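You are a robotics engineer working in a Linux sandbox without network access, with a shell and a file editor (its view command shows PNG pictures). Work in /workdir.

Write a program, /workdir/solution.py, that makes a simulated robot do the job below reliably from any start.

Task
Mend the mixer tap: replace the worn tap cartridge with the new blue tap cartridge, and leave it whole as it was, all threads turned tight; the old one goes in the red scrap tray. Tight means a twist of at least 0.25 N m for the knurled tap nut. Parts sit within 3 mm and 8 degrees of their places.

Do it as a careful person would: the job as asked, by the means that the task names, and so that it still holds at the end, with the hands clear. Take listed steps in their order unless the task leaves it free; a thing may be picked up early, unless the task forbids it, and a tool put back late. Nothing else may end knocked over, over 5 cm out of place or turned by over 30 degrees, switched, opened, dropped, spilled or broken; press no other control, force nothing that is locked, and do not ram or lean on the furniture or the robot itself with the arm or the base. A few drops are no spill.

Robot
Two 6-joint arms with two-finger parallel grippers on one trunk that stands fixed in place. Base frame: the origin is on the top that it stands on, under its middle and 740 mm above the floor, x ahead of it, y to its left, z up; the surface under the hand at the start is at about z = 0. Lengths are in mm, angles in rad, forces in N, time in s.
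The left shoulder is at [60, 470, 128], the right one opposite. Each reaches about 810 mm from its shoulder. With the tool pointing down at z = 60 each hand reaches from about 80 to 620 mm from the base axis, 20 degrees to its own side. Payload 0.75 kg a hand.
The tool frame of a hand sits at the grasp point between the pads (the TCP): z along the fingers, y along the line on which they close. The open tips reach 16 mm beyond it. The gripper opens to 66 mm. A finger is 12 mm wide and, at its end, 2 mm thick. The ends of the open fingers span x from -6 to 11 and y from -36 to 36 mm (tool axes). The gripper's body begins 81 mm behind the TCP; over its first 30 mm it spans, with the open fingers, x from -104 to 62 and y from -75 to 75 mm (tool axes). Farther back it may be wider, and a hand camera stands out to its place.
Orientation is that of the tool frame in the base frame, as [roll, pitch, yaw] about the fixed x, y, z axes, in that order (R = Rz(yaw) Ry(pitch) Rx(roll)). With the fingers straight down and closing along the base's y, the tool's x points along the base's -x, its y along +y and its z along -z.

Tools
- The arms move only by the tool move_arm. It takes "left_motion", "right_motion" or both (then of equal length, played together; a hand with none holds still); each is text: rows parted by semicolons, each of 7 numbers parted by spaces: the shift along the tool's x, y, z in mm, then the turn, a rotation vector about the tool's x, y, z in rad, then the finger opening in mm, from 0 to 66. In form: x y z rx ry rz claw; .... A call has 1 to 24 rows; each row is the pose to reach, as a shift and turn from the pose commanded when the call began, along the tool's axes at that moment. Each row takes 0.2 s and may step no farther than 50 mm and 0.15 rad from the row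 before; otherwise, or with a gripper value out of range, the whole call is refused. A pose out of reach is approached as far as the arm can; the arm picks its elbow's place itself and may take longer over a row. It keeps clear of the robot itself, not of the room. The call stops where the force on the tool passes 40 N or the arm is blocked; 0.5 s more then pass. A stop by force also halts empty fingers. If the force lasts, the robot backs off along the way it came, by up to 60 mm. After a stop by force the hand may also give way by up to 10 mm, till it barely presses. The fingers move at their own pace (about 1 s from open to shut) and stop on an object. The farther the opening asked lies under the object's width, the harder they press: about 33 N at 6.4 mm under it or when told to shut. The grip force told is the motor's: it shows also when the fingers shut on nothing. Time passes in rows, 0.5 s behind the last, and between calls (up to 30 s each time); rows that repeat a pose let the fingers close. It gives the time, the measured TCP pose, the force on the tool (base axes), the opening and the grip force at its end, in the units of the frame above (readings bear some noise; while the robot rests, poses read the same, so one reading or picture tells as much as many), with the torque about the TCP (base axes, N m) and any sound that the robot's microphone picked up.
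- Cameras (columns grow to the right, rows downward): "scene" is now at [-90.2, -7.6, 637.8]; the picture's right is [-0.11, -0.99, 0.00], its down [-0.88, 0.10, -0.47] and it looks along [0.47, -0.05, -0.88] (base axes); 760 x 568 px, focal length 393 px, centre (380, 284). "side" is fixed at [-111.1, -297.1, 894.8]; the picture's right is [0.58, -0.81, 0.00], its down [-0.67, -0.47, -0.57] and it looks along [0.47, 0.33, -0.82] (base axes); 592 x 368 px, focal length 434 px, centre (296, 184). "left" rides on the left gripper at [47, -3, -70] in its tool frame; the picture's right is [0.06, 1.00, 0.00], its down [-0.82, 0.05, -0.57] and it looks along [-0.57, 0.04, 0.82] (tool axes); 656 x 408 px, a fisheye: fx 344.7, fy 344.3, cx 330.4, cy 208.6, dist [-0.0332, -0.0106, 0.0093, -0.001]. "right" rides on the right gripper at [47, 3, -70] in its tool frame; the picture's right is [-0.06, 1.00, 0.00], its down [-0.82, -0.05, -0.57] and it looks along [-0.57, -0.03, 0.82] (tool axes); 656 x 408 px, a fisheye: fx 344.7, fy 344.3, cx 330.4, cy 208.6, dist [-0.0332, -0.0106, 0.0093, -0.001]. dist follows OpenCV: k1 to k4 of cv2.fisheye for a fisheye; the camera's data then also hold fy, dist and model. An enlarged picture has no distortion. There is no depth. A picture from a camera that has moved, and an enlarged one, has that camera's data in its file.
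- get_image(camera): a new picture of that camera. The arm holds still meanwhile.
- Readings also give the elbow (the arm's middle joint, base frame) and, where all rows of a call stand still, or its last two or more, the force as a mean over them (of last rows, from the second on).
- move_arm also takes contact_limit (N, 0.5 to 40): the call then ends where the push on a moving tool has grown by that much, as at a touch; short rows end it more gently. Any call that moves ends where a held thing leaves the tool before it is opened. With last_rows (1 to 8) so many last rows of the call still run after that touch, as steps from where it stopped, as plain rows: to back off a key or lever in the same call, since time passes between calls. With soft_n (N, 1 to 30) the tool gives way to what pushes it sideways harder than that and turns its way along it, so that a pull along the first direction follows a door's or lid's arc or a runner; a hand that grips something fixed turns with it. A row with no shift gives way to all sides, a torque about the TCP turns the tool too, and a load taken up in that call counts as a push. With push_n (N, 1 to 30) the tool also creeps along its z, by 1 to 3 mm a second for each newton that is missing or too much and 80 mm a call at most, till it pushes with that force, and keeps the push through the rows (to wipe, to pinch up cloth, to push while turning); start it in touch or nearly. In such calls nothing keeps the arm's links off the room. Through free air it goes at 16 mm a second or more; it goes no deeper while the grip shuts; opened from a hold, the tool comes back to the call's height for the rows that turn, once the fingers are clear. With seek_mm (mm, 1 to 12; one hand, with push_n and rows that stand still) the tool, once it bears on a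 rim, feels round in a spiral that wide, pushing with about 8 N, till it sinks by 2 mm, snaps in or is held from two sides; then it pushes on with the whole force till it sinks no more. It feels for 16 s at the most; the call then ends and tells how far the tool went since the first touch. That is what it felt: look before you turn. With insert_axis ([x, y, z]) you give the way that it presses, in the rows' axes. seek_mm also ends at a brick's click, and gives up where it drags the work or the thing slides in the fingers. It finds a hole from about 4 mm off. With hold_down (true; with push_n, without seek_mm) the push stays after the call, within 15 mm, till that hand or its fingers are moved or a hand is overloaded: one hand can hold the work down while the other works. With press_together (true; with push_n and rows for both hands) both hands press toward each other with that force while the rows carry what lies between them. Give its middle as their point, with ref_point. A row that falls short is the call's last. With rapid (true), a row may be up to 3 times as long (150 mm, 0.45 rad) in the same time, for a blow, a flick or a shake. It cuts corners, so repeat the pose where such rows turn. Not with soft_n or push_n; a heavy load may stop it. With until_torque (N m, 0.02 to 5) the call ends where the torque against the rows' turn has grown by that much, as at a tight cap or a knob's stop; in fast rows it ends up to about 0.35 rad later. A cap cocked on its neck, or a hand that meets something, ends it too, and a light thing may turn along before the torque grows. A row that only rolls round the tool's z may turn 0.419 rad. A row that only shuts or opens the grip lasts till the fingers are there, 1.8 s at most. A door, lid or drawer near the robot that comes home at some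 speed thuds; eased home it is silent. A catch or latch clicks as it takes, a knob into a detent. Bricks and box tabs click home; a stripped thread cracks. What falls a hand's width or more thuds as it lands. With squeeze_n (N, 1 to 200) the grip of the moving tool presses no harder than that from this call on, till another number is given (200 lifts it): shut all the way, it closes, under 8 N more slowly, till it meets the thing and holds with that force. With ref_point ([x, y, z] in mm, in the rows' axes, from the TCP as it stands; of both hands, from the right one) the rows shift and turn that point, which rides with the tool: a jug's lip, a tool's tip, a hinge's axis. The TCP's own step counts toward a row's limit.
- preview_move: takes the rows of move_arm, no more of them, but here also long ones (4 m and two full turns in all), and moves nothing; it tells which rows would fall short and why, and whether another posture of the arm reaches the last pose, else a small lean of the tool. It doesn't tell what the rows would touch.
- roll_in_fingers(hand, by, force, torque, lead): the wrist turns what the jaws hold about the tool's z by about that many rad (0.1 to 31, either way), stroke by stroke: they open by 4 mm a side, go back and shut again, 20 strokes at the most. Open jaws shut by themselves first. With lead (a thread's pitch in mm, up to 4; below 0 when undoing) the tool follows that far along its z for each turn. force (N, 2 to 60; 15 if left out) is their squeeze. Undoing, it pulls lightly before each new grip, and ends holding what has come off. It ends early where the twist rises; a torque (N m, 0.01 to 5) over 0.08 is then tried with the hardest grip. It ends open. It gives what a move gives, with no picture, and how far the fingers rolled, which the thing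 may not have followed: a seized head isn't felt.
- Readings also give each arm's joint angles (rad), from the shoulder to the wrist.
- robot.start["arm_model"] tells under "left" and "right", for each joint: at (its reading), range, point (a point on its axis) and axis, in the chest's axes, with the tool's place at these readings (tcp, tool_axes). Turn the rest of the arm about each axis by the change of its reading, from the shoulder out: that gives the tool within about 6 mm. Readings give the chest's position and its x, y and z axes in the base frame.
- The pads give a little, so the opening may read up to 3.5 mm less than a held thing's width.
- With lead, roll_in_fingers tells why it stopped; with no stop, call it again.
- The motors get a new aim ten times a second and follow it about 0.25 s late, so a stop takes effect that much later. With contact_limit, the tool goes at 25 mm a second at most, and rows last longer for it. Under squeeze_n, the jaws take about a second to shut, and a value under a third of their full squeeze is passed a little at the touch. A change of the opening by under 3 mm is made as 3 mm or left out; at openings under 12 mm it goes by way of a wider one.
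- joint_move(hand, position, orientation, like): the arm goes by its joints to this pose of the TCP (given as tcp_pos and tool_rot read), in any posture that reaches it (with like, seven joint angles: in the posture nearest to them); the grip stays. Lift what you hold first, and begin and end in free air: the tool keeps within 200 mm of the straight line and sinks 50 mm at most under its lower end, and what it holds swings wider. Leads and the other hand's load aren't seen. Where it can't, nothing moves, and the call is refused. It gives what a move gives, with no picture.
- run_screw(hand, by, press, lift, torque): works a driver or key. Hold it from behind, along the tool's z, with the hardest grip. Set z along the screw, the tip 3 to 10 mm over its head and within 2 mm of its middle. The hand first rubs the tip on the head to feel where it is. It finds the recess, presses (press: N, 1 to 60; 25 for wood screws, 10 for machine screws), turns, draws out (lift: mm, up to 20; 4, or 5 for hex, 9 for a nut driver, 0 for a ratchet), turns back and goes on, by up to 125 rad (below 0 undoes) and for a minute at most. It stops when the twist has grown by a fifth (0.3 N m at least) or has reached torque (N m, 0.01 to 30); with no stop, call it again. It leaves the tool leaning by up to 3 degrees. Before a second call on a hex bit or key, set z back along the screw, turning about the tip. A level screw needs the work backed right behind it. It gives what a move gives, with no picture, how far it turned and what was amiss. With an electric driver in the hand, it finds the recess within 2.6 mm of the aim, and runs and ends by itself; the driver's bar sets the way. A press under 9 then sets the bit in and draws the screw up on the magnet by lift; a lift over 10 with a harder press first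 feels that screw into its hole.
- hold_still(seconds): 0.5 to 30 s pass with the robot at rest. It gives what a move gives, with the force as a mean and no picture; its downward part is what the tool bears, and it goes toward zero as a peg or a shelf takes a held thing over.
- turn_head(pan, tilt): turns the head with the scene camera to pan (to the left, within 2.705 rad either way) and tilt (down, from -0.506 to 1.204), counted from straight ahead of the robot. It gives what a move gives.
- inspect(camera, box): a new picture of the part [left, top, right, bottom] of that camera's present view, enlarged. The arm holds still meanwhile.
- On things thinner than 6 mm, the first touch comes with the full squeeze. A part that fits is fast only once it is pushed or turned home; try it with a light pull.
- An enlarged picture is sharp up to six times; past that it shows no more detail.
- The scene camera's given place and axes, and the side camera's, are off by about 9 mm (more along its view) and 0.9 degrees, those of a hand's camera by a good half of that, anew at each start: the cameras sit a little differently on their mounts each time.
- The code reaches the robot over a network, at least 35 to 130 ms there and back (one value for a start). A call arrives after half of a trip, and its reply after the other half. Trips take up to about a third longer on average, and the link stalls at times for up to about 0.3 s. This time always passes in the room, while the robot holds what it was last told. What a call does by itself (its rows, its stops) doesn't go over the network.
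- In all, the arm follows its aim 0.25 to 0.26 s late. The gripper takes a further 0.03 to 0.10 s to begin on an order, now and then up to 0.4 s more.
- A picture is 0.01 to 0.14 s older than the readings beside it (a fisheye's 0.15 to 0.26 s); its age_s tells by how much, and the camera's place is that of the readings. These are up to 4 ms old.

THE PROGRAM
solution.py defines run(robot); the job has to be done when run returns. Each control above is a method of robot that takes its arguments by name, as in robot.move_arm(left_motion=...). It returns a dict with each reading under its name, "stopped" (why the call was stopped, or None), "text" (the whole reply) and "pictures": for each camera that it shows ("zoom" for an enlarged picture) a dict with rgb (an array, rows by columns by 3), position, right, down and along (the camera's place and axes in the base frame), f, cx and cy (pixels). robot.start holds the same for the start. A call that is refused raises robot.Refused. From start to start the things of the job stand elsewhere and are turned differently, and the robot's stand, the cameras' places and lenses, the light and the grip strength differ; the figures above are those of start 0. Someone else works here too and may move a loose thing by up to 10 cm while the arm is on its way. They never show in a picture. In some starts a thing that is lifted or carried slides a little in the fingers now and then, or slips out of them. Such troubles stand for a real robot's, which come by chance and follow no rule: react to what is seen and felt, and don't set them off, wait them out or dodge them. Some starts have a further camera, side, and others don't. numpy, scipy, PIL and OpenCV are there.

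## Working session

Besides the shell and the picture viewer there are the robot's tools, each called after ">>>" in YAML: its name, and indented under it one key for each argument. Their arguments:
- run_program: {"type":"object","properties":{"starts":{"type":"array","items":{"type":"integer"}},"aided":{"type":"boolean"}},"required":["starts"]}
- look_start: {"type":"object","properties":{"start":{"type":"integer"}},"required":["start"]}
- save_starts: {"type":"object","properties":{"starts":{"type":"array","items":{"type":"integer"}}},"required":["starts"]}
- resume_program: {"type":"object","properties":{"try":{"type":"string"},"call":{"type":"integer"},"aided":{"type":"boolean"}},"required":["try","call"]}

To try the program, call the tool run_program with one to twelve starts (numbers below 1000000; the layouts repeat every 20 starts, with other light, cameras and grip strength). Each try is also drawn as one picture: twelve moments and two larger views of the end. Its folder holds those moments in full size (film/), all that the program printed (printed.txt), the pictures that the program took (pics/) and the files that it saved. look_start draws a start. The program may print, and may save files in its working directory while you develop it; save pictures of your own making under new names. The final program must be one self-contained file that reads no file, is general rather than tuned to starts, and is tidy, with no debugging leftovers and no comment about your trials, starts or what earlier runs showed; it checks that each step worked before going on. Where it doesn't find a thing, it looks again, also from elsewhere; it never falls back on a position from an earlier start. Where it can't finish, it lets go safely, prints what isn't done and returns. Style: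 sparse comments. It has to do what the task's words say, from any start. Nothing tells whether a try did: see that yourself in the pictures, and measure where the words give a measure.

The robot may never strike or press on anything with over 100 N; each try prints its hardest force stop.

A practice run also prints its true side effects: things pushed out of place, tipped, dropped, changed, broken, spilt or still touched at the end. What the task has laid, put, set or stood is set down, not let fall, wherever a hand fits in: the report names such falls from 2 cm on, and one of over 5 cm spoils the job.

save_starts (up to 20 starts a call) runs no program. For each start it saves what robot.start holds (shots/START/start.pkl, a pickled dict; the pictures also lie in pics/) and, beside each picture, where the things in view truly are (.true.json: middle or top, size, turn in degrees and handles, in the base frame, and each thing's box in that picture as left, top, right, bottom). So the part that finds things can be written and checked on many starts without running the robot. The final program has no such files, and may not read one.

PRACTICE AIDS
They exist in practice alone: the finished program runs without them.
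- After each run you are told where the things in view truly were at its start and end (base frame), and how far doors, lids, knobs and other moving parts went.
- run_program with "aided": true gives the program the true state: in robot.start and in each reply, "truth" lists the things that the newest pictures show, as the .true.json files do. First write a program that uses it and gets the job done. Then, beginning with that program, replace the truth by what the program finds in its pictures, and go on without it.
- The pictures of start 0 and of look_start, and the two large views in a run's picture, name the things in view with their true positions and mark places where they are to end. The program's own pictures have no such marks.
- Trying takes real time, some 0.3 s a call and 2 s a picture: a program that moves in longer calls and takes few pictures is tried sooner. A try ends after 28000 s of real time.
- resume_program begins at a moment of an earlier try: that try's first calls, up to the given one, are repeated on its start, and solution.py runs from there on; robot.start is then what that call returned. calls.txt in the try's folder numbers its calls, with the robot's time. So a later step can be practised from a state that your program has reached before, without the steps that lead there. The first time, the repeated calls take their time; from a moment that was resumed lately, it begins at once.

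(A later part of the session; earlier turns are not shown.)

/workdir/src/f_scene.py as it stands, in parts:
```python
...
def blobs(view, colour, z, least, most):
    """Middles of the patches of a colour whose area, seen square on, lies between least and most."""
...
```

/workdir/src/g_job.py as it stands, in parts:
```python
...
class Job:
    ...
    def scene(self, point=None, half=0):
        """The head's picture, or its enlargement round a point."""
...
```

```bash
cd /workdir && cat src/e_parts.py src/f_scene.py src/g_job.py
```

```text
NUT = Shape([(21.5, 0), (24.9, 0), (24.9, 26.2), (23.85, 27.3), (9.9, 27.3), (9.9, 24), (21.5, 24)])
RING = Shape([(10.3, 0), (14.9, 0), (14.9, 8.9), (14.4, 9.4), (10.3, 9.4)])
DOME = Shape([(26, 0), (28, 0), (28, 58.1), (25, 61.2), (8, 61.2), (8, 59), (26, 59)])
CARTRIDGE = Shape([(0, 0), (15.5, 0), (15.5, 39), (14.5, 40), (9, 40), (9, 53.2), (8, 54.2), (0, 54.2)],
                  [(-3.9, 3.9, 54.2, 80.3), (3.9, 3.9, 54.2, 80.3), (-19.3, 3.2, 16, 34.7), (-15, 3.2, 16, 34.7)])
LEVER = Shape([], [(-15.5, 15.2, 0, 20.5), (15.5, 15.2, 0, 20.5), (-83.3, 11.5, 15, 20.4), (-15.5, 15, 14, 20.5)],
              [(2.5, 0, 4, 21.2), (2.5, 0, -4, 21.2)])


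class Part:
    """seat: its height on the tap; entry: how far above that it first meets a tight place;
    grip: the TCP's x and z on it; width and opening: of the fingers on it and clear of it."""

    def __init__(self, name, shape, colour, seat, entry, grip, width, opening, push, lean=0.0):
        self.name, self.shape, self.colour = name, shape, colour
        self.seat, self.entry, self.width, self.opening, self.push = seat, entry, width, opening, push
        self.grasp = downward([grip[0], 0, grip[1]])
        points = shape.lines[:, :3]
        self.height = points[:, 2].max()
        self.middle = np.array([0, 0, 0.8 * self.height])
        self.size = norm(points - self.middle, axis=1).max()
        self.round = not len(shape.bars)
        tipped = pose(turn([0, -lean, 0]))
        self.rest = shift(z=-apply(tipped, points)[:, 2].min()) @ tipped
        self.place = None


# ---------------------------------------------------------------- the table from the head

CELL = 4.0
TABLE = np.stack(np.meshgrid(np.arange(-100, 700, CELL), np.arange(-700, 700, CELL), [0.0], indexing="ij"), -1)[:, :, 0]


def from_above(view, colour, z=0.0):
    uv = view.project(TABLE + z * UP)
    return sample(view.mask(colour), uv) * view.shows(uv)


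def cell(points):
    return (points[..., 1::-1] - TABLE[0, 0, 1::-1]) / CELL


def blobs(view, colour, z, least, most):
    """Middles of the patches of a colour whose area, seen square on, lies between least and most."""
    count, labels, stats, middles = cv2.connectedComponentsWithStats(view.mask(colour).astype(np.uint8))
    places = view.on_plane(middles[1:], z)
    depth = apply(inv(view.T), places)[:, 2]
    area = stats[1:, cv2.CC_STAT_AREA] * depth ** 3 / view.f ** 2 / norm(places - view.T[:3, 3], axis=1)
    return list(places[(area > least) & (area < most) & (depth > 0)])


def guess_board(view):
    """The board's pose, up to quarter turns, where wood lies inside its outline and mat outside."""
    wood, mat = (cv2.GaussianBlur(from_above(view, colour, BOARD[2]), (0, 0), 1) for colour in ("wood", "mat"))
    places = TABLE[cv2.dilate(wood, np.ones((15, 15))) > 0.8][:, None]
    P, _, N = board_outline(np.zeros(3), 10)
    best = (0.3, None)
    for yaw in np.radians(np.arange(-45, 45, 5)) if len(places) else ():
        inner, outer = (cell(places + (P + s * N) @ turn(yaw * UP).T) for s in (-7, 12))
        score = (sample(wood, inner) * sample(mat, outer)).mean(1)
        if score.max() > best[0]:
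            best = (score.max(), upright(places[score.argmax(), 0], yaw))
    return best[1]


def clearance(view):
    """For each cell of the table, the distance to anything on it; less beside the tall leaflet."""
    uv = view.project(TABLE)
    bright = sample(view.light, uv) > 0.7 * np.median(view.light[view.mask("mat") > 0])
    paper = (cv2.blur(from_above(view, "grey") * bright, (21, 21)) > 0.47).astype(np.uint8)
    free = cv2.medianBlur((from_above(view, "mat") > 0.5).astype(np.uint8), 3)
    distance = lambda open_cells: CELL * cv2.distanceTransform(open_cells, cv2.DIST_L2, 5)
    return np.minimum(distance(free), distance(1 - paper) - 55)


# ---------------------------------------------------------------- the job

WIDE = [110, 0, 550, 240]
ON_TABLE = (20, 20, 20, 0.01, 0.01, 1)
ON_TAP = (20, 20, 20, 0.01, 0.01, 1)
IN_HAND = (20, 0.5, 20, 0.005, 0.2, 0.02)


class Lost(Exception):
    """The part is no longer in the fingers."""


class Job:
    def __init__(self, robot):
        self.robot = robot
        self.right, self.left = Arm(robot, "right"), Arm(robot, "left")
        self.lever = Part("lever", LEVER, "grey", 167, 13.5, (2, 17), 31, 48, 18, lean=0.2)
        self.dome = Part("dome", DOME, "grey", 100, 44, (2, 48), 54.5, 66, 6)
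        self.ring = Part("ring", RING, "red", 144, 10.5, (2, 17), 28, 44, 5)
        self.nut = Part("nut", NUT, "brass", 117, 13, (0.5, 20), 48, 64, 8)
        self.worn = Part("worn cartridge", CARTRIDGE, "wood", 100, 28, (2.5, 72), 7, 30, 15)
        self.new = Part("blue cartridge", CARTRIDGE, "blue", 100, 28, (2.5, 72), 7, 24, 15)
        self.parts = [self.lever, self.dome, self.ring, self.nut, self.worn, self.new]
        self.tap, self.head, self.hold = None, np.eye(4), None
        self.top = 189

    # ------------------------------------------------------------ looking

    def scene(self, point=None, half=0):
        """The head's picture, or its enlargement round a point."""
        if point is None:
            view = self.overview = View(self.robot.get_image(camera="scene")["pictures"]["scene"])
            self.lens = view.T
            view.T = view.T @ self.head
            return view
        whole = self.overview
        r = half * whole.f / norm(point - whole.T[:3, 3]) * np.array([1.34, 1])
        c = np.clip(whole.project(point), r, np.array([whole.w, whole.h]) - r)
        view = View(self.robot.inspect(camera="scene", box=[int(a) for a in (*(c - r), *(c + r))])["pictures"]["zoom"])
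        view.T = whole.T @ inv(self.lens) @ view.T
        return view

    def find_tap(self):
        for pan, tilt in ((-0.25, 1.1), (0.0, 0.95), (-0.6, 1.1), (0.4, 1.1)):
            self.robot.turn_head(pan=pan, tilt=tilt)
            board = guess_board(self.scene())
            if board is None:
                continue
            view, found = self.scene(board[:3, 3] + 60 * UP, 150), []
            for quarter in range(4):
                fit = fit_board(view, inv(board @ upright([0, 0, 0], quarter * np.pi / 2)) @ view.T, 2, False)
                if fit:
                    seen = view.T @ inv(fit[0])
                    tip = sample(view.mask("mat"), view.project(SPOUT * [[0.9, 0, 1], [0.75, 0, 1]], fit[0])[None])
                    found.append((tip.mean(), upright(seen[:3, 3] * [1, 1, 0], np.arctan2(seen[1, 0], seen[0, 0])), fit[0]))
            say("tap candidates", [(f[0], f[1][:2, 3], np.degrees(np.arctan2(f[1][1, 0], f[1][0, 0]))) for f in found])
            if found:
                _, self.tap, camera = min(found, key=lambda f: f[0])
                self.head = inv(self.lens) @ self.tap @ camera @ inv(view.T) @ self.lens
                return
        raise Trouble("the tap was not found")

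    def sight(self, span=3, spout=True):
        """A hand picture over the tap; the board in it corrects the arm's pose."""
        arm = self.right
        view = arm.picture(WIDE)
        fit = fit_board(view, inv(self.tap) @ view.T, span, spout and self.top < 185)
        before = arm.T
        if fit:
            arm.learn(self.tap @ fit[0], fit[1])
            view.T = arm.T @ arm.mount
        say("   sight", "jump " + str(gap(before, arm.T)[:3]) if fit else "NO BOARD", "tool", show(inv(self.tap) @ arm.T @ pose(DOWN)))
        view.sure = fit is not None
        return view

    def in_hand(self, arm, part, view):
        """Measures how the part sits in the fingers."""
        self.check(arm, part)
        for span in ((3, 0, 3, 0, 0.08, 0), (10, 0, 14, 0, 0.4, 0)):
            X, quality = fit_part(view, part, arm.T @ self.hold, span, IN_HAND)
            say("   in hand", part.name, show(inv(part.grasp) @ inv(inv(arm.T) @ X) if 0 else part.grasp @ inv(arm.T) @ X), round(quality, 2), "at", show(inv(self.tap) @ X), self.robot.true(part, self.tap))
            if quality > 0.45:
                self.hold = inv(arm.T) @ X
                return True
        return False

    @staticmethod
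    def check(arm, part):
        if arm.width < 0.5 * part.width:
            raise Lost

    def on_table(self, view, part, guess, reach, spin, tilt=0.01):
        X, quality = fit_part(view, part, guess, (reach, reach, reach / 3, 0, 0, 0 if part.round else spin),
                              (20, 20, 20, tilt, tilt, 0.001 if part.round else 1))
        say("   on table", part.name, show(X), round(quality, 2), self.robot.true(part))
        return X if quality > 0.4 else None

    def search(self, part):
        """Finds a loose part with the head's camera."""
        view = self.scene()
        places = blobs(view, part.colour, part.height / 2, 200, 4500)
        near = (self.tap if part.place is None else part.place)[:3, 3]
        for place in sorted(places, key=lambda p: norm(p - near))[:4]:
            close = self.scene(place, 70)
            for seen in blobs(close, part.colour, part.height * (0.27 if part.shape is CARTRIDGE else 0.9), 200, 4500):
                if norm(seen - place) < 35:
                    tries = [fit_part(close, part, upright(seen * [1, 1, 0], yaw) @ part.rest, (10, 10, 0, 0, 0, 0 if part.round else 0.3), (20, 20, 1, 0.01, 0.01, 1))
                             for yaw in np.arange(0, 0.1 if part.round else 2 * np.pi, np.pi / 6)]
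                    X, quality = max(tries, key=lambda t: t[1])
                    say("   search", part.name, show(X), np.array([t[1] for t in tries]), self.robot.true(part))
                    if quality > 0.4:
                        part.place = X
                        return
        raise Trouble(f"the {part.name} was not found")

    def free_spot(self, part, arms):
        room = clearance(self.scene())
        for other in self.parts:
            if other.place is not None and other is not part:
                room = np.minimum(room, norm((TABLE - other.place[:3, 3])[..., :2], axis=-1) - 35)
        if part is self.lever:
            room = np.min([sample(room, cell(TABLE - x * self.tap[:3, 0])) + x / 4 for x in (0, 35, 70)], 0)
        away = norm(TABLE - self.tap[:3, 3], axis=-1)
        cost = away + 10 * (np.maximum(0, 40 + part.opening / 2.5 - room) + np.maximum(0, 140 - away))
        cost += 10 * np.maximum(0, 150 - norm(TABLE, axis=-1))
        for arm in arms:
            reach = norm((TABLE - arm.shoulder)[..., :2], axis=-1)
            cost += 10 * (np.maximum(0, reach - 550) + np.maximum(0, 250 - reach)) + 0.5 * np.maximum(0, reach - 400)
        spot = np.unravel_index(cost.argmin(), cost.shape)
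        say("   spot", TABLE[spot], room[spot], cost[spot])
        if room[spot] < 35:
            raise Trouble(f"there is no room for the {part.name}")
        return pose(self.tap[:3, :3], TABLE[spot])

    # ------------------------------------------------------------ moving

    def travel(self, arm, goal, hang=16):
        """To the goal, over whatever stands in between; hang is how far the load reaches below the TCP."""
        path = [blend(arm.T, goal, t) for t in np.linspace(0, 1, 2 + int(norm(gap(arm.T, goal)[:2]) / 25))]
        away = np.array([norm((T - self.tap)[:2, 3]) for T in path])
        need = hang + 25 + np.interp(away, [70, 130], [self.top, SPOUT[2]])
        for T, z in zip(path, need):
            T[2, 3] = max(T[2, 3], z)
        return arm.glide(*path, goal, rest=1) if len(path) > 2 else arm.glide(goal, rest=1)

    def grip(self, arm, part):
        arm.fingers(0, 1)
        self.hold = inv(part.grasp)
        return abs(arm.width - part.width) < 3.5

    def take_off(self, part):
        arm = self.right
        grasp = self.tap @ shift(z=part.seat) @ part.grasp
        arm.claw = part.opening
        above = grasp @ shift(z=grasp[2, 3] - self.top - 32)
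        self.travel(arm, above)
        arm.settle(above, 2.5)
        self.sight()
        arm.descend(grasp @ shift(z=-8), 1.5)
        self.sight()
        arm.descend(grasp, 1.0)
        if part is self.nut:
            self.unscrew(grasp)
        elif not self.grip(arm, part):
            raise Trouble(f"the {part.name} was not gripped")
        self.top = {self.lever: 180, self.worn: 128}.get(part, self.top)
        lift = self.top + 14 - part.seat
        arm.glide(arm.T @ shift(z=-min(lift, 30)), step=6)
        arm.glide(grasp @ shift(z=-lift), step=10, rest=1)
        self.in_hand(arm, part, self.sight(spout=part is not self.lever))

    def unscrew(self, grasp):
        arm = self.right
        for stroke in range(9):
            arm.roll(2.7 - arm.q[6])
            self.grip(arm, self.nut)
            low = arm.T[2, 3]
            arm.play([[0, 0, -4, 0, 0, 0, 0]])
            arm.roll(-2.7 - arm.q[6])
            if stroke >= 3:
                arm.glide(arm.T @ shift(z=-16), step=5)
                say("   pulled", arm.T[2, 3] - low, arm.force)
                if arm.T[2, 3] > low + 12:
                    arm.glide(arm.T @ shift(z=-14), step=7)
                    arm.roll(arm.wrist(grasp) - arm.q[6])
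                    return
                arm.glide(arm.T @ shift(z=16), step=8)
            arm.play([[0, 0, 2.7, 0, 0, 0, 0]])
            arm.fingers(self.nut.opening)
        raise Trouble("the nut does not come off")

    def set_down(self, arm, part, spot):
        goal = spot @ inv(self.hold)
        self.travel(arm, goal @ shift(z=-12), self.hold[2, 3])
        arm.descend(goal @ shift(z=-3), 4)
        self.check(arm, part)
        for _ in range(4):
            before = arm.T
            arm.play([[0] * 7] * 4, push_n=4)
            if gap(arm.T, before)[2] < 2.5:
                break
        X = arm.T @ self.hold
        say("   down", show(X), self.robot.true(part))
        part.place = upright(X[:3, 3] * [1, 1, 0], np.arctan2(X[1, 0], X[0, 0])) @ part.rest
        arm.fingers(part.opening, 1)
        arm.glide(arm.T @ shift(z=-(part.height - self.hold[2, 3] + 35)), step=15)

    def pick_up(self, arm, part):
        tilt = 0.012 if arm.sightings else 0.06
        for _ in range(4):
            if part.place is None:
                self.search(part)
            X, part.place = part.place, None
            arm.claw = part.opening
            clear = part.height - part.grasp[2, 3] + 16
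            for height, reach in ((clear + 40, 24), (clear + 6, 7), (0, 3)):
                goal = X @ part.grasp @ shift(z=-height)
                if reach > 10:
                    self.travel(arm, goal)
                    arm.settle(goal, 4, 2)
                else:
                    arm.descend(goal, 2 if height else 1)
                X = self.on_table(arm.picture(WIDE), part, X, reach, reach / 60, tilt)
                if X is None:
                    break
            else:
                arm.descend(X @ part.grasp, 1)
                if self.grip(arm, part):
                    arm.glide(arm.T @ shift(z=-30), step=10, rest=1)
                    self.in_hand(arm, part, arm.picture(WIDE))
                    return X
                arm.fingers(part.opening)
            arm.glide(pose(arm.T[:3, :3], [*arm.T[:2, 3], 240]))
        raise Trouble(f"the {part.name} could not be picked up")

    def put_on(self, part):
        arm = self.right
        goal = lambda height: self.tap @ shift(z=part.seat + height) @ inv(self.hold)
        offset = lambda: inv(self.tap @ shift(z=part.seat)) @ arm.T @ self.hold
        look = lambda: self.in_hand(arm, part, self.sight(spout=part is not self.lever))
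        clear = self.top + 14 - part.seat
        self.travel(arm, goal(clear + 10), self.hold[2, 3])
        arm.descend(goal(clear), 2)
        look()
        for attempt in range(4):
            if clear > part.entry + 25:
                arm.descend(goal(self.top + 3 - part.seat), 1.2)
            arm.descend(goal(part.entry + 7), 1)
            look()
            arm.descend(goal(part.entry + 3), 0.6)
            say("   lined up", show(offset()))
            reply = arm.play([[0] * 7] * 6, push_n=part.push, seek_mm=4, insert_axis=list(-self.hold[:3, 2]))
            look()
            if offset()[2, 3] < (6 if part is self.nut else 2.5):
                break
            arm.glide(goal(part.entry + 14), step=8, rest=1)
            look()
        else:
            raise Trouble(f"the {part.name} does not go on")
        if part is self.nut:
            self.tighten()
        self.top = max(self.top, part.seat + part.height)
        arm.fingers(part.opening, 1)
        if part is self.nut:
            arm.roll(arm.wrist(goal(0)) - arm.q[6])
        arm.glide(arm.T @ shift(z=arm.T[2, 3] - self.top - 35), step=12, rest=1)
        view = self.sight()
        X, quality = fit_part(view, part, self.tap @ shift(z=part.seat), (3, 3, 10, 0, 0, 0), ON_TAP)
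        say("   SEATED", part.name, show(inv(self.tap @ shift(z=part.seat)) @ X), quality, self.robot.true(part, self.tap))

    def tighten(self):
        arm = self.right
        arm.roll(-2.7 - arm.q[6], push_n=4)
        for stroke in range(8):
            reply = arm.roll(2.7 - arm.q[6], 0.3, push_n=4, until_torque=0.35)
            say("   turned", show(inv(self.tap) @ arm.T), arm.q[6], reply["stopped"])
            if reply["stopped"]:
                break
            arm.fingers(self.nut.opening)
            arm.roll(-2.7 - arm.q[6])
            self.grip(arm, self.nut)
            self.scene(); say(self.robot.true(self.nut, self.tap))
        for i in range(5):
            arm.roll(0.08); self.scene(); say("   more", arm.q[6], arm.torque, self.robot.true(self.nut, self.tap))

    def scrap(self):
        right, left, part = self.right, self.left, self.worn
        self.set_down(right, part, self.free_spot(part, (right, left)))
        self.travel(right, self.lookout(right))
        left.note(right.reply)
        self.pick_up(left, part)
        tray = blobs(self.scene(), "red", 10, 9000, 40000)[0]
        X = left.T @ self.hold
        self.set_down(left, part, pose(X[:3, :3], [*tray[:2], 4]))
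        self.travel(left, self.lookout(left))
        part.place = None
        right.note(left.reply)

    @staticmethod
    def lookout(arm):
        return downward([300, np.sign(arm.shoulder[1]) * 400, 280])

    def prepare(self):
        for arm in (self.left, self.right):
            arm.claw = 66
            for dx in (0, 50, -40, 90):
                arm.glide(shift(x=dx) @ self.lookout(arm), rest=1)
                if arm.calibrate():
                    break
            else:
                raise Trouble(f"the {arm.side} camera does not show the fingers")
        self.find_tap()
        self.search(self.new)
        self.travel(self.right, self.tap @ downward([-15, 0, 285]))
        self.sight(10)

    def mend(self):
        self.prepare()
        for part in (self.lever, self.dome, self.ring, self.nut):
            say("TAKE OFF", part.name)
            self.take_off(part)
            self.set_down(self.right, part, self.free_spot(part, (self.right,)))
        say("TAKE OFF worn")
        self.take_off(self.worn)
        self.scrap()
        for part in (self.new, self.nut, self.ring, self.dome, self.lever):
            say("PUT ON", part.name)
            self.pick_up(self.right, part)
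            self.put_on(part)
        self.travel(self.right, self.lookout(self.right))
```

```bash
cd /workdir && cat dev/build.sh dev/spy.py dev/main.py dev/lg.sh dev/lib.py
```

```text
#!/bin/bash
# dev/build.sh [RUN CALL]
cd /workdir
( cat src/[a-y]_*.py dev/spy.py; if [ -n "$1" ]; then echo "REPLAY = ('$1', $2)"; else echo "REPLAY = None"; fi; cat dev/main.py ) > solution.py
python -m py_compile solution.py
# ---- development only
import pickle, json, time, traceback, sys
np.set_printoptions(precision=2, suppress=True, linewidth=250)
_LOGF = None
def say(*a):
    global _LOGF
    if _LOGF is None: _LOGF = open("log.txt", "w")
    print(*a, file=_LOGF, flush=True)
def show(T):
    return "[%.1f %.1f %.1f | %.1f %.1f %.1f]" % (*T[:3, 3], *np.degrees([T[0, 2], T[1, 2], np.arctan2(T[1, 0], T[0, 0])]))
class Spy:
    KEYS = {"lever": "mixer lever", "dome": "chrome dome", "ring": "hot limit ring", "nut": "knurled tap nut", "worn cartridge": "worn tap cartridge", "blue cartridge": "blue tap cartridge"}
    def __init__(s, robot, replay=()):
        s.r, s.start, s.Refused, s.n, s.job, s.replay = robot, robot.start, robot.Refused, 0, None, list(replay)
        if s.replay: s.start = s.replay.pop(0)
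        s.out = open("record.pkl", "wb"); s.keep(dict(s.start))
        s.truth = {t["name"]: t for t in s.start.get("truth") or [] if "centre" in t}
        s.origin = np.array(s.truth["chrome dome"]["centre"]) * [1, 1, 0] if "chrome dome" in s.truth else None
    def keep(s, item):
        pickle.dump(item, s.out); s.out.flush()
    def true(s, part, tap=None):
        t = s.truth.get(s.KEYS[part.name])
        if not t or s.origin is None: return ""
        c = np.array(t["centre"]) - s.origin + (0 if tap is not None or s.job.tap is None else s.job.tap[:3, 3])
        return "TRUE c=%.0f %.0f %.0f foot=%.0f yaw=%.0f tilt=%.0f" % (*c, t["foot_top_z"][0], (t["yaw"] + 270) % 360 - 180, t["tilt"])
    def __getattr__(s, name):
        def call(**kw):
            old = bool(s.replay)
            if old:
                e = s.replay.pop(0); r = e["reply"]
                if e["name"] != name: raise RuntimeError(f"replay differs at {s.n + 1}: {e['name']} / {name}")
            else:
                r = getattr(s.r, name)(**kw)
            s.n += 1
            for t in r.get("truth") or []:
                if "centre" in t: s.truth[t["name"]] = t
            side = "left" if "left_motion" in kw or kw.get("camera") == "left" else "right"
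            a = s.job and getattr(s.job, side)
            s.keep(dict(n=s.n, name=name, kw=kw, reply=dict(r), T=a and a.T, mount=a and a.mount, tap=s.job and s.job.tap, hold=s.job and s.job.hold))
            if "right_tcp_pos" in r:
                extra = [l for l in r["text"].split("\n") if not l.startswith(("left_", "right_", "chest", "head", "time", "right joints", "left joints", "stops so"))]
                opts = {k: (np.round(v, 2) if k == "insert_axis" else v) for k, v in kw.items() if not k.endswith("motion")}
                mo = kw.get("right_motion") or kw.get("left_motion") or ""
                last = np.array(mo.split(";")[-1].split(), float) if mo else ""
                g = lambda k: r[f"{side}_{k}"]
                say(f"  #{s.n} t={r['time']} {side[0]} {mo.count(';') + 1 if mo else name} {last} {opts or ''} p={g('tcp_pos')} w={g('grip_width')} g={g('grip_force')} F={g('wrist_force')} T={g('wrist_torque')} {' | '.join(extra)}")
            else:
                say(f"  #{s.n} pic {kw}")
            return r
        return call
def records(path):
    out = []
    with open(path, "rb") as f:
        while True:
            try: out.append(pickle.load(f))
            except (EOFError, pickle.UnpicklingError): return out
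def run(robot):
    replay = ()
    if REPLAY:
        import glob
        replay = records(glob.glob(f"/workdir/runs/{REPLAY[0]}*")[0] + "/record.pkl")[:REPLAY[1] + 1]
    spy = Spy(robot, replay)
    try:
        spy.job = Job(spy)
        spy.job.mend()
        print("DONE", spy.n)
    except Exception:
        say(traceback.format_exc()); print(traceback.format_exc()[-600:])
#!/bin/bash
# compact log: dev/lg.sh RUN [from] [to] ; ALL=1 shows every call
f=$(ls -d /workdir/runs/$1* | head -1)/log.txt
sed -n "/${2:-.}/,/${3:-ZZZZ}/p" $f | sed 's/  */ /g; s/np.float64//g; s/array//g; s/\[ /[/g; s/the commanded pose is now the measured one//; s/(right hand)//' | if [ -n "$ALL" ]; then cat; else grep -v "^ #[0-9]* pic" | grep -v "^ #.* T=\[[^a-zA-Z]*$"; fi | cut -c1-${W:-300}
import sys,pickle,glob,json,time
exec("".join(open(f).read() for f in sorted(glob.glob('/workdir/src/[a-y]_*.py'))))
np.set_printoptions(precision=2, suppress=True, linewidth=220)
sys.path.insert(0,'/workdir/dev')
from mont import mont
def load(run):
    return {e['n']:e for e in pickle.load(open(glob.glob(f'/workdir/runs/{run}*')[0]+'/log.pkl','rb'))}
def truth(e,name):
    for t in e['truth'] or []:
        if name in t['name'] and 'centre' in t: return t
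def save(ims,cols=3,w=None,names=None,path='/workdir/pics/m.png'):
    cv2.imwrite(path,mont([np.clip(i,0,255).astype(np.uint8)[:,:,::-1] for i in ims],cols,w,names))
def dots(im,uv,col=(0,255,255),r=1):
    for p in np.reshape(uv,(-1,2)):
        if np.isfinite(p).all() and abs(p).max()<5000: cv2.circle(im,(int(p[0]*16),int(p[1]*16)),int(r*16),col,-1,cv2.LINE_AA,4)
import itertools
def grid(T,**ax):
    keys='x y z rx ry rz'.split(); out=[]
    for c in itertools.product(*[ax.get(k,[0]) for k in keys]): out.append(T@nudge(np.array(c,float)))
    return out
def vw(e):
    v=View(e['pic']); 
    if e['cam']!='scene': v.T=e['T']@e['mount']
    return v
def draw(v,shape,X,zoom=1):
    im=v.rgb.astype(np.uint8).copy(); P,D=shape.edges((inv(X)@v.T)[:3,3]); uv=v.project(apply(X,P))
    c=(uv.min(0)+uv.max(0))/2; h=max(uv.max(0)-uv.min(0))/2*1.15; s=328/h
    im=cv2.warpAffine(im,np.array([[s,0,328-s*c[0]],[0,s,328-s*c[1]]]),(656,656),flags=cv2.INTER_CUBIC)
    dots(im,(uv-c)*s+328,(0,255,255),1.2); return im
def measure(build,p0,items,free,rounds=4,spread=np.array([9,9,9,.02,.02,.02])):
    p=dict(p0); Xs=[X for v,X in items]
    for it in range(rounds):
        sh=build(**p); obs=[]
        for i,(v,X0) in enumerate(items):
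            Xs[i],q=fit_shape(v,sh,Xs[i],X0,spread,reaches=(4,2.5) if it<2 else (2.5,2)); obs.append((fit_shape.last,q))
        # sensitivities of the edge points by nearest correspondence
        rows=[];rhs=[]
        shs={k:build(**{**p,k:p[k]+0.02}) for k in free}
        for i,(v,X0) in enumerate(items):
            (P,seen,n,res),q=obs[i]; T=inv(v.T)@Xs[i]
            idx=np.array([np.argmin(norm(sh.lines[:,:3]-a,axis=1)) for a in P]); on=norm(sh.lines[idx,:3]-P,axis=1)<1e-6
            f=lambda Q,T=T:((v.pix(apply(T,Q))-seen)*n).sum(1)
            r0=f(P); J=np.zeros((len(P),len(free)+6*len(items)))
            for j,k in enumerate(free):
                if len(shs[k].lines)==len(sh.lines): J[:,j]=(f(P+shs[k].lines[idx,:3]-sh.lines[idx,:3])-r0)/0.02
            for j in range(6): J[:,len(free)+6*i+j]=(f(P,T@nudge(np.eye(6)[j]*1e-4))-r0)/1e-4
            w=on/np.sqrt(1+(r0/1.0)**2)
            rows.append(J*w[:,None]); rhs.append(-r0*w)
            Jp=np.zeros((6,J.shape[1])); Jp[:,len(free)+6*i:len(free)+6*i+6]=np.diag(1/spread); rows.append(Jp); E=inv(X0)@Xs[i]; rhs.append(-np.r_[E[:3,3],rotvec(E[:3,:3])]/spread)
        rows.append(np.eye(len(free),rows[0].shape[1])); rhs.append(np.zeros(len(free)))
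        d=np.linalg.lstsq(np.vstack(rows),np.concatenate(rhs),rcond=None)[0]
        for j,k in enumerate(free): p[k]+=d[j]
        for i in range(len(items)): Xs[i]=Xs[i]@nudge(d[len(free)+6*i:][:6])
    print({k:round(float(x),2) for k,x in p.items()},[round(o[1],2) for o in obs])
    return build(**p),Xs
def start(e,name,sh,h,rng=6,ry=[0]):
    v=vw(e); t=truth(e,name); X=upright(np.array(t['centre'])-[0,0,h/2])
    a=np.arange(-rng,rng+.1,1.)
    X2=best_guess(v,sh,grid(X,x=a,y=a,z=np.arange(-4,4.1,2),ry=ry),2.0)
    return v,X2
tap=upright([350,-150,0])
def seen(e,sp=False):
    v=View(e['pic']); g=fit_board(v,inv(tap)@e['T']@e['mount'],8,sp)
    if g is None: return None
    v.T=g[0]; return v
def shot(s):
    st=pickle.load(open(f'/workdir/shots/{s}/start.pkl','rb'))
    T={}
    for f in glob.glob(f'/workdir/shots/{s}/pics/*.true.json'):
        tr=json.load(open(f)); tr=tr if isinstance(tr,list) else tr['things']
        for t in tr:
            if 'centre' in t: T[t['name']]=t
    return st,T
def classes(v):
    im=np.zeros_like(v.rgb)
    for k,c in dict(mat=(0,110,0),red=(255,0,0),blue=(0,0,255),brass=(255,255,0),wood=(170,100,40),grey=(200,200,200)).items(): im[v.mask(k)>0]=c
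    return im
```

```bash
cd /workdir && W=260 dev/lg.sh 010 | head -120; ls runs/010_start1; ls runs/010_start1/pics | wc -l
```

```text
tap candidates [(np.float32(0.0), ([291.09, -107.09]), (-0.2995964314181547)), (np.float32(1.0), ([276.16, -101.12]), (89.77715582291601)), (np.float32(0.0), ([291.09, -107.09]), (179.70040461134622)), (np.float32(1.0), ([276.16, -101.12]), (-90.22283435637715
 search blue cartridge [250.0 -251.9 -1.5 | -1.7 0.7 133.1] [0.51 0.67 0.67 0.65 0.75 0.75 0.55 0.71 0.55 0.54 0.51 0.66] TRUE c=251 -253 40 foot=0 yaw=132 tilt=0
 sight jump [-8.95 6.44 -1.46] tool [-24.4 3.7 283.3 | -4.5 -0.9 2.4]
TAKE OFF lever
 sight jump [-0.66 -1.96 -0.25] tool [1.1 -1.2 219.5 | 0.0 -0.3 0.1]
 sight jump [-0.05 0.12 0.5 ] tool [1.9 0.6 191.8 | 0.2 0.2 0.2]
 #23 t=23.2 r 7 [0. 0. -27. -0. -0. -0. 0.] p=[302.2, -111.6, 209.9] w=31.2 g=28.6 F=[-2.7, -1.8, -3.9] T=[0.15, -0.14, 0.0] heard: pop
 sight jump [0.21 -0.53 -0.17] tool [2.6 0.2 208.9 | -0.1 -0.1 -0.4]
 in hand lever [3.5 -1.1 0.4 | -2.0 2.5 -0.3] 0.56 at [4.1 -0.9 192.3 | -2.1 2.4 -0.7] TRUE c=-34 1 206 foot=196 yaw=0 tilt=0
 spot [152. -88. 0.] 59.150390625 140.8889636153352
 #33 t=33.9 r 1 [-8.71 -0.41 -3.7 -0.01 -0.01 0.02 0. ] p=[154.5, -92.9, 19.3] w=31.2 g=27.7 F=[-0.6, -4.8, -2.1] T=[0.13, -0.15, -0.01] stopped in row 1 : the arm was blocked (hand on something outside); 
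 down [142.7 -89.4 -0.3 | 0.4 0.6 0.7] TRUE c=105 -88 15 foot=1 yaw=2 tilt=4
TAKE OFF dome
 sight jump [0.17 0.22 0.03] tool [3.4 0.7 208.1 | -0.3 0.4 0.1]
 sight jump [-0.83 0.12 0.05] tool [1.6 -0.5 156.0 | -0.1 -0.2 0.3]
 sight jump [0.7 0.27 -0.51] tool [8.1 1.5 244.3 | -0.1 -0.3 -1.2]
 in hand dome [0.1 -0.1 0.0 | 0.2 0.1 0.0] 0.71 at [6.3 1.6 196.3 | 0.2 -0.2 -1.2] TRUE c=6 1 227 foot=197 yaw=-1 tilt=0
 spot [156. -192. 0.] 66.36279296875 159.9324539411989
 down [156.6 -192.1 -0.4 | -0.2 0.0 -0.4] TRUE c=154 -189 31 foot=0 yaw=1 tilt=0
TAKE OFF ring
 sight jump [-0.22 0.05 0.4 ] tool [3.4 0.3 208.6 | 0.0 0.4 -0.1]
 sight jump [-0.24 -0.42 -0.03] tool [1.8 -0.1 170.1 | -0.2 -0.3 0.1]
 sight jump [0.04 0.27 -0.23] tool [3.8 0.9 207.3 | 0.3 0.3 -0.4]
 in hand ring [0.9 -0.1 -0.4 | -0.1 0.0 -0.0] 0.8 at [2.6 0.8 189.9 | 0.3 0.3 -0.4] TRUE c=2 1 195 foot=190 yaw=-1 tilt=0
 spot [176. 0. 0.] 59.187591552734375 199.2212822962642
 down [175.7 -0.1 3.9 | 0.0 -0.0 -0.5] TRUE c=177 2 5 foot=0 yaw=0 tilt=1
TAKE OFF nut
 sight jump [0.6 0.16 0.41] tool [2.3 0.1 213.8 | -0.3 0.2 -0.0]
 sight jump [-1. -0.37 -0.01] tool [0.4 -0.4 145.4 | -0.1 -0.1 0.2]
 pulled 14.19526442880425 [-0.9 -1.6 -2.3]
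 sight jump [0.46 -0.05 -0.29] tool [4.5 0.7 209.5 | 0.4 0.4 -0.6]
 in hand nut [0.2 -0.2 4.9 | -1.2 -0.6 0.0] 0.75 at [4.1 0.4 194.4 | -0.9 -0.2 -0.6] TRUE c=3 0 208 foot=195 yaw=-63 tilt=1
 spot [272. 36. 0.] 67.82936819269167 218.61479227278403
 down [271.7 35.9 0.5 | -0.1 -0.2 -0.2] TRUE c=274 36 14 foot=0 yaw=-62 tilt=1
TAKE OFF worn
 sight jump [0.74 0.43 0.26] tool [3.3 1.0 213.0 | -0.0 0.2 -0.1]
 sight jump [-0.96 -0.34 -0.1 ] tool [1.2 -1.3 179.8 | 0.1 -0.2 0.3]
 sight jump [0.03 0.2 -0.21] tool [4.4 0.6 213.6 | 0.0 0.1 -0.5]
 in hand worn cartridge [0.6 0.0 0.6 | -0.5 -0.1 -0.1] 0.66 at [2.5 0.5 142.2 | -0.5 0.0 -0.6] TRUE c=0 0 182 foot=142 yaw=0 tilt=0
 spot [132. 76. 0.] 52.788231722798514 324.9637546726177
 #153 t=189.7 r 16 [163.33 180.52 130.14 0. 0.01 -0.01 0. ] p=[170.0, 56.9, 194.1] w=7.0 g=28.5 F=[-1.2, -3.8, -0.7] T=[0.1, -0.08, -0.01] right hand out of reach, approached as far as the arm can: row 10 (row 10: the arm is stretched; short by 17.0 mm and 0.0
 down [132.7 79.9 0.6 | -0.1 -0.7 -0.3] TRUE c=133 83 40 foot=0 yaw=0 tilt=0
 on table worn cartridge [150.3 80.2 -1.8 | -3.6 1.7 -5.0] 0.68 TRUE c=135 87 40 foot=0 yaw=-3 tilt=0
 on table worn cartridge [147.7 81.2 -2.0 | -3.4 2.0 -6.1] 0.68 TRUE c=135 87 40 foot=0 yaw=-3 tilt=0
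 on table worn cartridge [146.0 82.5 -2.5 | -3.5 1.8 -5.8] 0.68 TRUE c=135 87 40 foot=0 yaw=-3 tilt=0
 in hand worn cartridge [0.6 0.0 -4.3 | -0.2 0.0 -0.1] 0.65 at [-146.8 189.2 21.5 | -3.7 1.9 -5.6] TRUE c=-158 195 64 foot=24 yaw=-3 tilt=1
Traceback (most recent call last):
 File "solution.py", line 1049, in run
 spy.job.mend()
 ~~~~~~~~~~~~^^
 File "solution.py", line 976, in mend
 self.scrap()
 ~~~~~~~~~~^^
 File "solution.py", line 943, in scrap
 tray = blobs(self.scene(), "red", 10, 9000, 40000)[0]
 ~~~~~~~~~~~~~~~~~~~~~~~~~~~~~~~~~~~~~~~~~~~^^^
IndexError: list index out of range

calls.txt
film
film.png
log.txt
pics
printed.txt
record.pkl
solution.py
72
```

View /workdir/start0/pics/000_scene.png

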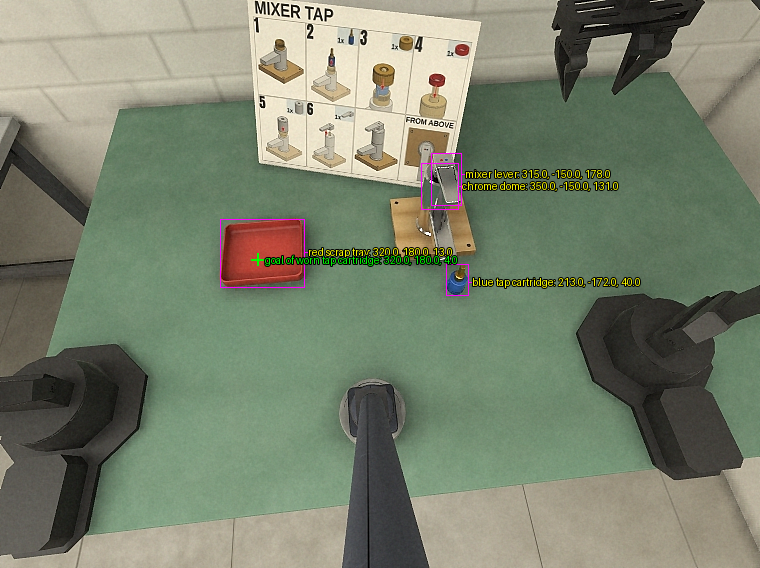

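```bash
cd /workdir && python - <<'E'
import re
s=open('src/g_job.py').read()
s=s.replace('''        tray = blobs(self.scene(), "red", 10, 9000, 40000)[0]
''','''        tray = blobs(self.overview, "red", 10, 9000, 40000)[0]
''')
open('src/g_job.py','w').write(s)
E
tail -4 runs/010_start1/calls.txt | cut -c1-200; dev/build.sh 010 179
```

```text
177 262.8 s move_arm
178 268.0 s move_arm
179 268.1 s inspect
180 268.3 s get_image
```

>>> resume_program:
  try: "runs/010_start1"
  call: 179
  aided: true

```text
start 1: the program ran to its end; ended at 390 s after 97 calls; force stops 0; side effects: none; picture: runs/011_start1/film.png
truly, at the start (base frame, mm): blue tap cartridge middle [260.0, -246.0, 40.0], turned 42.0 degrees; chrome dome middle [300.0, -100.0, 131.0], turned -90.0 degrees; mixer lever middle [266.0, -100.0, 178.0], turned -90.0 degrees; red scrap tray top [270.0, 230.0, 4.0], turned -90.0 degrees; mixer tap leaflet middle [497.0, 7.0, 133.0], turned -94.0 degrees; red scrap tray middle [270.0, 230.0, 13.0], turned -90.0 degrees
truly, at the end (base frame, mm): blue tap cartridge middle [298.0, -100.0, 140.0], turned -91.0 degrees; knurled tap nut middle [331.0, 118.0, 14.0], turned -151.0 degrees; hot limit ring middle [186.0, 9.0, 5.0], turned -90.0 degrees; chrome dome middle [163.0, -182.0, 31.0], turned -89.0 degrees; mixer lever middle [111.0, -80.0, 7.0], turned -90.0 degrees; worn tap cartridge middle [257.0, 233.0, 44.0], turned -93.0 degrees; red scrap tray top [270.0, 230.0, 4.0], turned -90.0 degrees; red scrap tray middle [270.0, 230.0, 13.0], turned -90.0 degrees; mixer tap leaflet middle [497.0, 7.0, 133.0], turned -94.0 degrees
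Traceback (most recent call last):
  File "solution.py", line 1049, in run
    spy.job.mend()
    ~~~~~~~~~~~~^^
  File "solution.py", line 979, in mend
    self.pick_up(self.right, part)
    ~~~~~~~~~~~~^^^^^^^^^^^^^^^^^^
  File "solution.py", line 885, in pick_up
    raise Trouble(f"the {part.name} could not be picked up")
<run_path>.Trouble: the nut could not be picked up
```

```bash
cd /workdir && W=260 dev/lg.sh 011 "#179" | head -80
```

```text
 in hand worn cartridge [0.6 0.0 -4.3 | -0.2 0.0 -0.1] 0.65 at [-146.8 189.2 21.5 | -3.7 1.9 -5.6] TRUE c=-158 195 64 foot=24 yaw=-3 tilt=1
 down [263.7 225.9 3.7 | -4.2 2.4 -6.2] TRUE c=248 227 44 foot=4 yaw=-3 tilt=2
PUT ON blue cartridge
 on table blue cartridge [250.0 -250.2 -0.5 | 0.7 -1.0 149.3] 0.58 TRUE c=251 -253 40 foot=0 yaw=132 tilt=0
 on table blue cartridge [250.7 -250.9 -4.6 | 1.4 -0.3 142.2] 0.43 TRUE c=251 -253 40 foot=0 yaw=132 tilt=0
 on table blue cartridge [251.3 -249.8 -1.4 | 1.4 -1.0 140.9] 0.66 TRUE c=251 -253 40 foot=0 yaw=132 tilt=0
 in hand blue cartridge [-0.3 -0.2 -0.8 | -0.3 0.2 -0.3] 0.68 at [-39.2 -144.7 23.5 | 1.8 -0.9 140.3] TRUE c=-39 -147 65 foot=25 yaw=141 tilt=0
 sight jump [0.12 0.32 0.66] tool [4.0 1.5 215.3 | 0.7 0.4 0.3]
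 in hand blue cartridge [-0.4 0.0 -0.9 | -0.3 -0.1 -0.1] 0.7 at [0.1 1.0 142.4 | 0.5 0.3 0.3] TRUE c=-2 1 182 foot=142 yaw=0 tilt=1
 sight jump [0.01 -0.24 -0.74] tool [3.0 0.4 207.8 | -0.0 -0.1 0.0]
 in hand blue cartridge [-0.0 0.0 0.0 | -1.0 -0.1 -0.0] 0.69 at [0.5 0.5 135.8 | -1.0 -0.1 -0.0] TRUE c=-3 0 176 foot=136 yaw=0 tilt=0
 lined up [0.4 0.1 31.7 | -0.1 -0.2 -0.1]
 #223 t=347.4 r 6 [0. 0. 0. 0. 0. 0. 0.] {'push_n': 15, 'seek_mm': 4, 'insert_axis': ([-0.02, 0. , 1. ])} p=[304.5, -113.2, 174.9] w=7.2 g=27.9 F=[-4.7, 3.0, 4.5] T=[0.33, -0.06, -0.02] the right tool went since the first touch: [0.3, -2.2, -0.4]
 sight jump [-0.41 -1.15 0.21] tool [4.0 -2.7 171.9 | 0.9 -1.4 1.9]
 in hand blue cartridge [3.2 0.6 -1.4 | -4.5 -0.6 -1.8] 0.33 at [3.5 -0.4 98.6 | -3.6 -2.1 0.1] TRUE c=-2 -1 141 foot=100 yaw=2 tilt=3
 in hand blue cartridge [4.8 0.1 -8.9 | -5.8 -0.1 -1.3] 0.3 at [5.1 -0.7 91.1 | -4.9 -1.6 0.5] TRUE c=-2 -1 141 foot=100 yaw=2 tilt=3
 sight jump [0.01 0.13 -0.24] tool [17.3 -13.1 210.5 | 1.3 0.4 -0.0]
 SEATED blue cartridge [0.2 -0.0 0.8 | 0.1 0.2 -1.4] 0.6595174262734584 TRUE c=-2 0 140 foot=100 yaw=-1 tilt=0
PUT ON nut
 on table nut [271.9 35.1 0.2 | -0.3 -0.2 -0.2] 0.77 TRUE c=274 36 14 foot=0 yaw=-62 tilt=0
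 on table nut [279.6 48.8 -9.7 | -0.3 -0.1 -0.2] 0.0 TRUE c=322 111 14 foot=0 yaw=-61 tilt=0
 #234 t=359.1 r 9 [-2.07 0.17 -188.82 -0. 0. -0. 64. ] p=[294.0, 31.1, 162.5] w=64.1 g=0.1 F=[-1.8, -5.4, -1.2] T=[0.11, -0.08, -0.04] right hand out of reach, approached as far as the arm can: row 5 (row 5: the arm is stretched; short by 9.0 mm and 0.0 rad)
 search nut [393.0 -130.0 -0.0 | -0.0 0.7 0.7] [0.14] TRUE c=322 111 14 foot=0 yaw=-61 tilt=0
 search nut [322.5 110.5 -0.1 | -0.8 -0.3 0.5] [0.71] TRUE c=322 111 14 foot=0 yaw=-61 tilt=0
 #238 t=360.4 r 8 [-39.66 71.9 79.28 0.02 0. -0.04 64. ] p=[294.1, 31.6, 159.8] w=64.1 g=0.0 F=[0.3, 0.8, 1.9] T=[-0.18, 0.06, -0.01] right hand out of reach, approached as far as the arm can: row 1 (row 1: the arm is stretched; short by 6.0 mm and 0.0 rad)
 #239 t=361.5 r 10 [-39.8 71.81 76.15 0.01 0. -0.04 64. ] p=[295.2, 32.7, 155.8] w=64.1 g=0.1 F=[0.8, 1.8, 0.4] T=[-0.18, 0.06, 0.0] right hand out of reach, approached as far as the arm can: row 2 (row 2: the arm is stretched; short by 11.0 mm and 0.0 rad)
 on table nut [319.8 108.4 -0.0 | -1.0 -0.3 0.5] 0.58 TRUE c=322 111 14 foot=0 yaw=-61 tilt=0
 #241 t=362.7 r 12 [-35.95 68.32 91.97 0.01 -0. -0.04 64. ] p=[295.9, 34.4, 150.4] w=64.1 g=0.0 F=[-1.8, -5.3, -1.1] T=[0.04, -0.06, -0.02] right hand out of reach, approached as far as the arm can: row 2 (row 2: the arm is stretched; short by 7.0 mm and 0.0 r
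 on table nut [319.5 108.4 0.2 | -1.9 -0.8 0.5] 0.57 TRUE c=322 111 14 foot=0 yaw=-61 tilt=0
 #243 t=364.1 r 14 [-34.73 66.08 115.47 0.01 -0.02 -0.04 64. ] p=[298.9, 39.1, 139.1] w=64.1 g=0.1 F=[-1.8, -3.0, -0.4] T=[0.17, -0.05, 0.0] right hand out of reach, approached as far as the arm can: row 3 (row 3: the arm is stretched; short by 11.0 mm and 0.0
 on table nut [319.7 108.1 -0.5 | -2.0 -0.9 0.5] 0.54 TRUE c=322 111 14 foot=0 yaw=-61 tilt=0
 #245 t=365.4 r 13 [-32.36 60.59 104.99 0. -0.02 -0.03 64. ] p=[300.7, 42.8, 128.6] w=64.1 g=0.0 F=[-0.6, -1.3, 1.5] T=[0.16, -0.05, 0.03] right hand out of reach, approached as far as the arm can: row 3 (row 3: the arm is stretched; short by 12.0 mm and 0.0 r
 #248 t=369.7 r 7 [-1.76 -0.07 -128.44 0. -0. 0. 64. ] p=[300.8, 42.8, 114.5] w=64.3 g=0.0 F=[1.2, 2.8, -2.4] T=[0.17, -0.01, 0.02] right hand out of reach, approached as far as the arm can: row 1 (row 1: the arm is stretched; short by 7.0 mm and 0.0 rad)
 search nut [344.1 -108.5 0.1 | -0.2 -1.4 8.1] [0.17] TRUE c=322 111 14 foot=0 yaw=-61 tilt=0
 search nut [322.4 110.4 0.0 | -0.9 -0.2 0.8] [0.65] TRUE c=322 111 14 foot=0 yaw=-61 tilt=0
 #252 t=371.0 r 8 [-34.78 61.62 28.82 -0.01 -0. -0.04 64. ] p=[300.6, 41.4, 120.1] w=64.3 g=0.0 F=[0.3, 0.8, -2.7] T=[0.2, -0.08, -0.01] right hand out of reach, approached as far as the arm can: row 1 (row 1: the arm is stretched; short by 5.0 mm and 0.0 rad)
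 #253 t=371.8 r 8 [-34.82 63.07 34.49 -0.01 -0. -0.04 64. ] p=[300.5, 41.4, 121.5] w=64.3 g=0.1 F=[-0.3, 0.9, -1.5] T=[0.11, 0.01, 0.0] right hand out of reach, approached as far as the arm can: row 1 (row 1: the arm is stretched; short by 4.0 mm and 0.0 rad)
 on table nut [319.5 107.8 -0.4 | -2.7 -0.8 0.8] 0.52 TRUE c=322 111 14 foot=0 yaw=-61 tilt=0
 #255 t=373.1 r 10 [-30.02 59.56 56.46 -0.01 -0.03 -0.04 64. ] p=[301.2, 42.8, 130.5] w=64.3 g=0.1 F=[-0.9, -2.4, 0.7] T=[0.17, -0.04, 0.03] right hand out of reach, approached as far as the arm can: row 2 (row 2: the arm is stretched; short by 8.0 mm and 0.0 
 on table nut [319.4 107.5 -0.8 | -2.5 -0.7 0.8] 0.57 TRUE c=322 111 14 foot=0 yaw=-61 tilt=0
 #257 t=374.2 r 12 [-29.35 56.31 96.88 0.01 -0.02 -0.04 64. ] p=[302.2, 42.9, 125.6] w=64.3 g=0.0 F=[-0.4, -0.2, 0.7] T=[-0.05, 0.09, 0.04] right hand out of reach, approached as far as the arm can: row 2 (row 2: the arm is stretched; short by 7.0 mm and 0.0 r
 on table nut [319.6 107.6 -0.6 | -2.5 -0.9 0.8] 0.56 TRUE c=322 111 14 foot=0 yaw=-61 tilt=0
 #259 t=375.4 r 12 [-29.04 56.52 91.55 -0. -0.02 -0.03 64. ] p=[302.6, 44.4, 121.4] w=64.3 g=0.1 F=[0.2, -0.6, 2.1] T=[-0.17, 0.17, 0.03] right hand out of reach, approached as far as the arm can: row 2 (row 2: the arm is stretched; short by 7.0 mm and 0.0 rad
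 #262 t=379.7 r 6 [-3.45 2.42 -122.68 0. -0. -0. 64. ] p=[303.3, 45.2, 119.1] w=64.1 g=0.0 F=[0.9, 0.8, 0.1] T=[0.07, 0.0, 0.0] right hand out of reach, approached as far as the arm can: row 1 (row 1: the arm is stretched; short by 7.0 mm and 0.0 rad)
 search nut [334.0 -113.7 0.1 | 1.1 0.1 -2.7] [0.18] TRUE c=322 111 14 foot=0 yaw=-61 tilt=0
 search nut [322.3 110.4 0.2 | -0.9 -0.2 0.6] [0.66] TRUE c=322 111 14 foot=0 yaw=-61 tilt=0
 #266 t=381.0 r 7 [-32.41 58.12 35.12 0.01 0.01 -0.02 64. ] p=[303.3, 45.1, 119.1] w=64.1 g=0.2 F=[0.6, 0.6, -0.4] T=[0.21, -0.04, 0.0] right hand out of reach, approached as far as the arm can: row 1 (row 1: the arm is stretched; short by 7.0 mm and 0.0 rad)
 #267 t=381.8 r 7 [-32.36 58.27 35.01 0.01 0.01 -0.02 64. ] p=[303.3, 45.0, 119.1] w=64.1 g=0.0 F=[1.0, 0.3, -1.3] T=[0.07, 0.05, -0.02] right hand out of reach, approached as far as the arm can: row 1 (row 1: the arm is stretched; short by 4.0 mm and 0.0 rad)
 on table nut [319.1 108.0 -0.6 | -2.0 -1.5 0.6] 0.54 TRUE c=322 111 14 foot=0 yaw=-61 tilt=0
 #269 t=383.0 r 9 [-27.69 54.25 55.69 -0.01 -0.01 -0.02 64. ] p=[303.2, 45.0, 119.1] w=64.1 g=0.1 F=[-0.3, -1.8, 0.3] T=[-0.04, 0.03, 0.03] right hand out of reach, approached as far as the arm can: row 2 (row 2: the arm is stretched; short by 9.0 mm and 0.0 r
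 on table nut [319.4 107.8 -0.8 | -2.7 -0.9 0.6] 0.55 TRUE c=322 111 14 foot=0 yaw=-61 tilt=0
 #271 t=384.4 r 11 [-27.89 54.73 85.19 0. -0.02 -0.02 64. ] p=[304.5, 47.6, 109.9] w=64.1 g=0.0 F=[-0.1, -2.0, 2.3] T=[-0.12, 0.07, 0.03] right hand out of reach, approached as far as the arm can: row 3 (row 3: the arm is stretched; short by 13.0 mm and 0.0 ra
 on table nut [319.5 107.7 -1.3 | -2.7 -0.7 0.6] 0.53 TRUE c=322 111 14 foot=0 yaw=-61 tilt=0
 #273 t=385.6 r 10 [-27.02 52.21 76.4 0. -0.02 -0.02 64. ] p=[305.5, 49.0, 106.7] w=64.1 g=0.0 F=[0.0, -0.9, 1.3] T=[-0.12, 0.1, 0.01] right hand out of reach, approached as far as the arm can: row 2 (row 2: the arm is stretched; short by 9.0 mm and 0.0 rad)
 #276 t=389.8 r 7 [-4.66 3.6 -135.53 0. -0. 0. 64. ] p=[307.0, 48.4, 98.9] w=64.1 g=0.0 F=[1.0, 3.0, -0.1] T=[-0.17, 0.08, -0.03] right hand out of reach, approached as far as the arm can: row 1 (row 1: the arm is stretched; short by 7.0 mm and 0.0 rad)
Traceback (most recent call last):
 File "solution.py", line 1049, in run
 spy.job.mend()
 ~~~~~~~~~~~~^^
 File "solution.py", line 979, in mend
 self.pick_up(self.right, part)
 ~~~~~~~~~~~~^^^^^^^^^^^^^^^^^^
 File "solution.py", line 885, in pick_up
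 raise Trouble(f"the {part.name} could not be picked up")
<run_path>.Trouble: the nut could not be picked up
```

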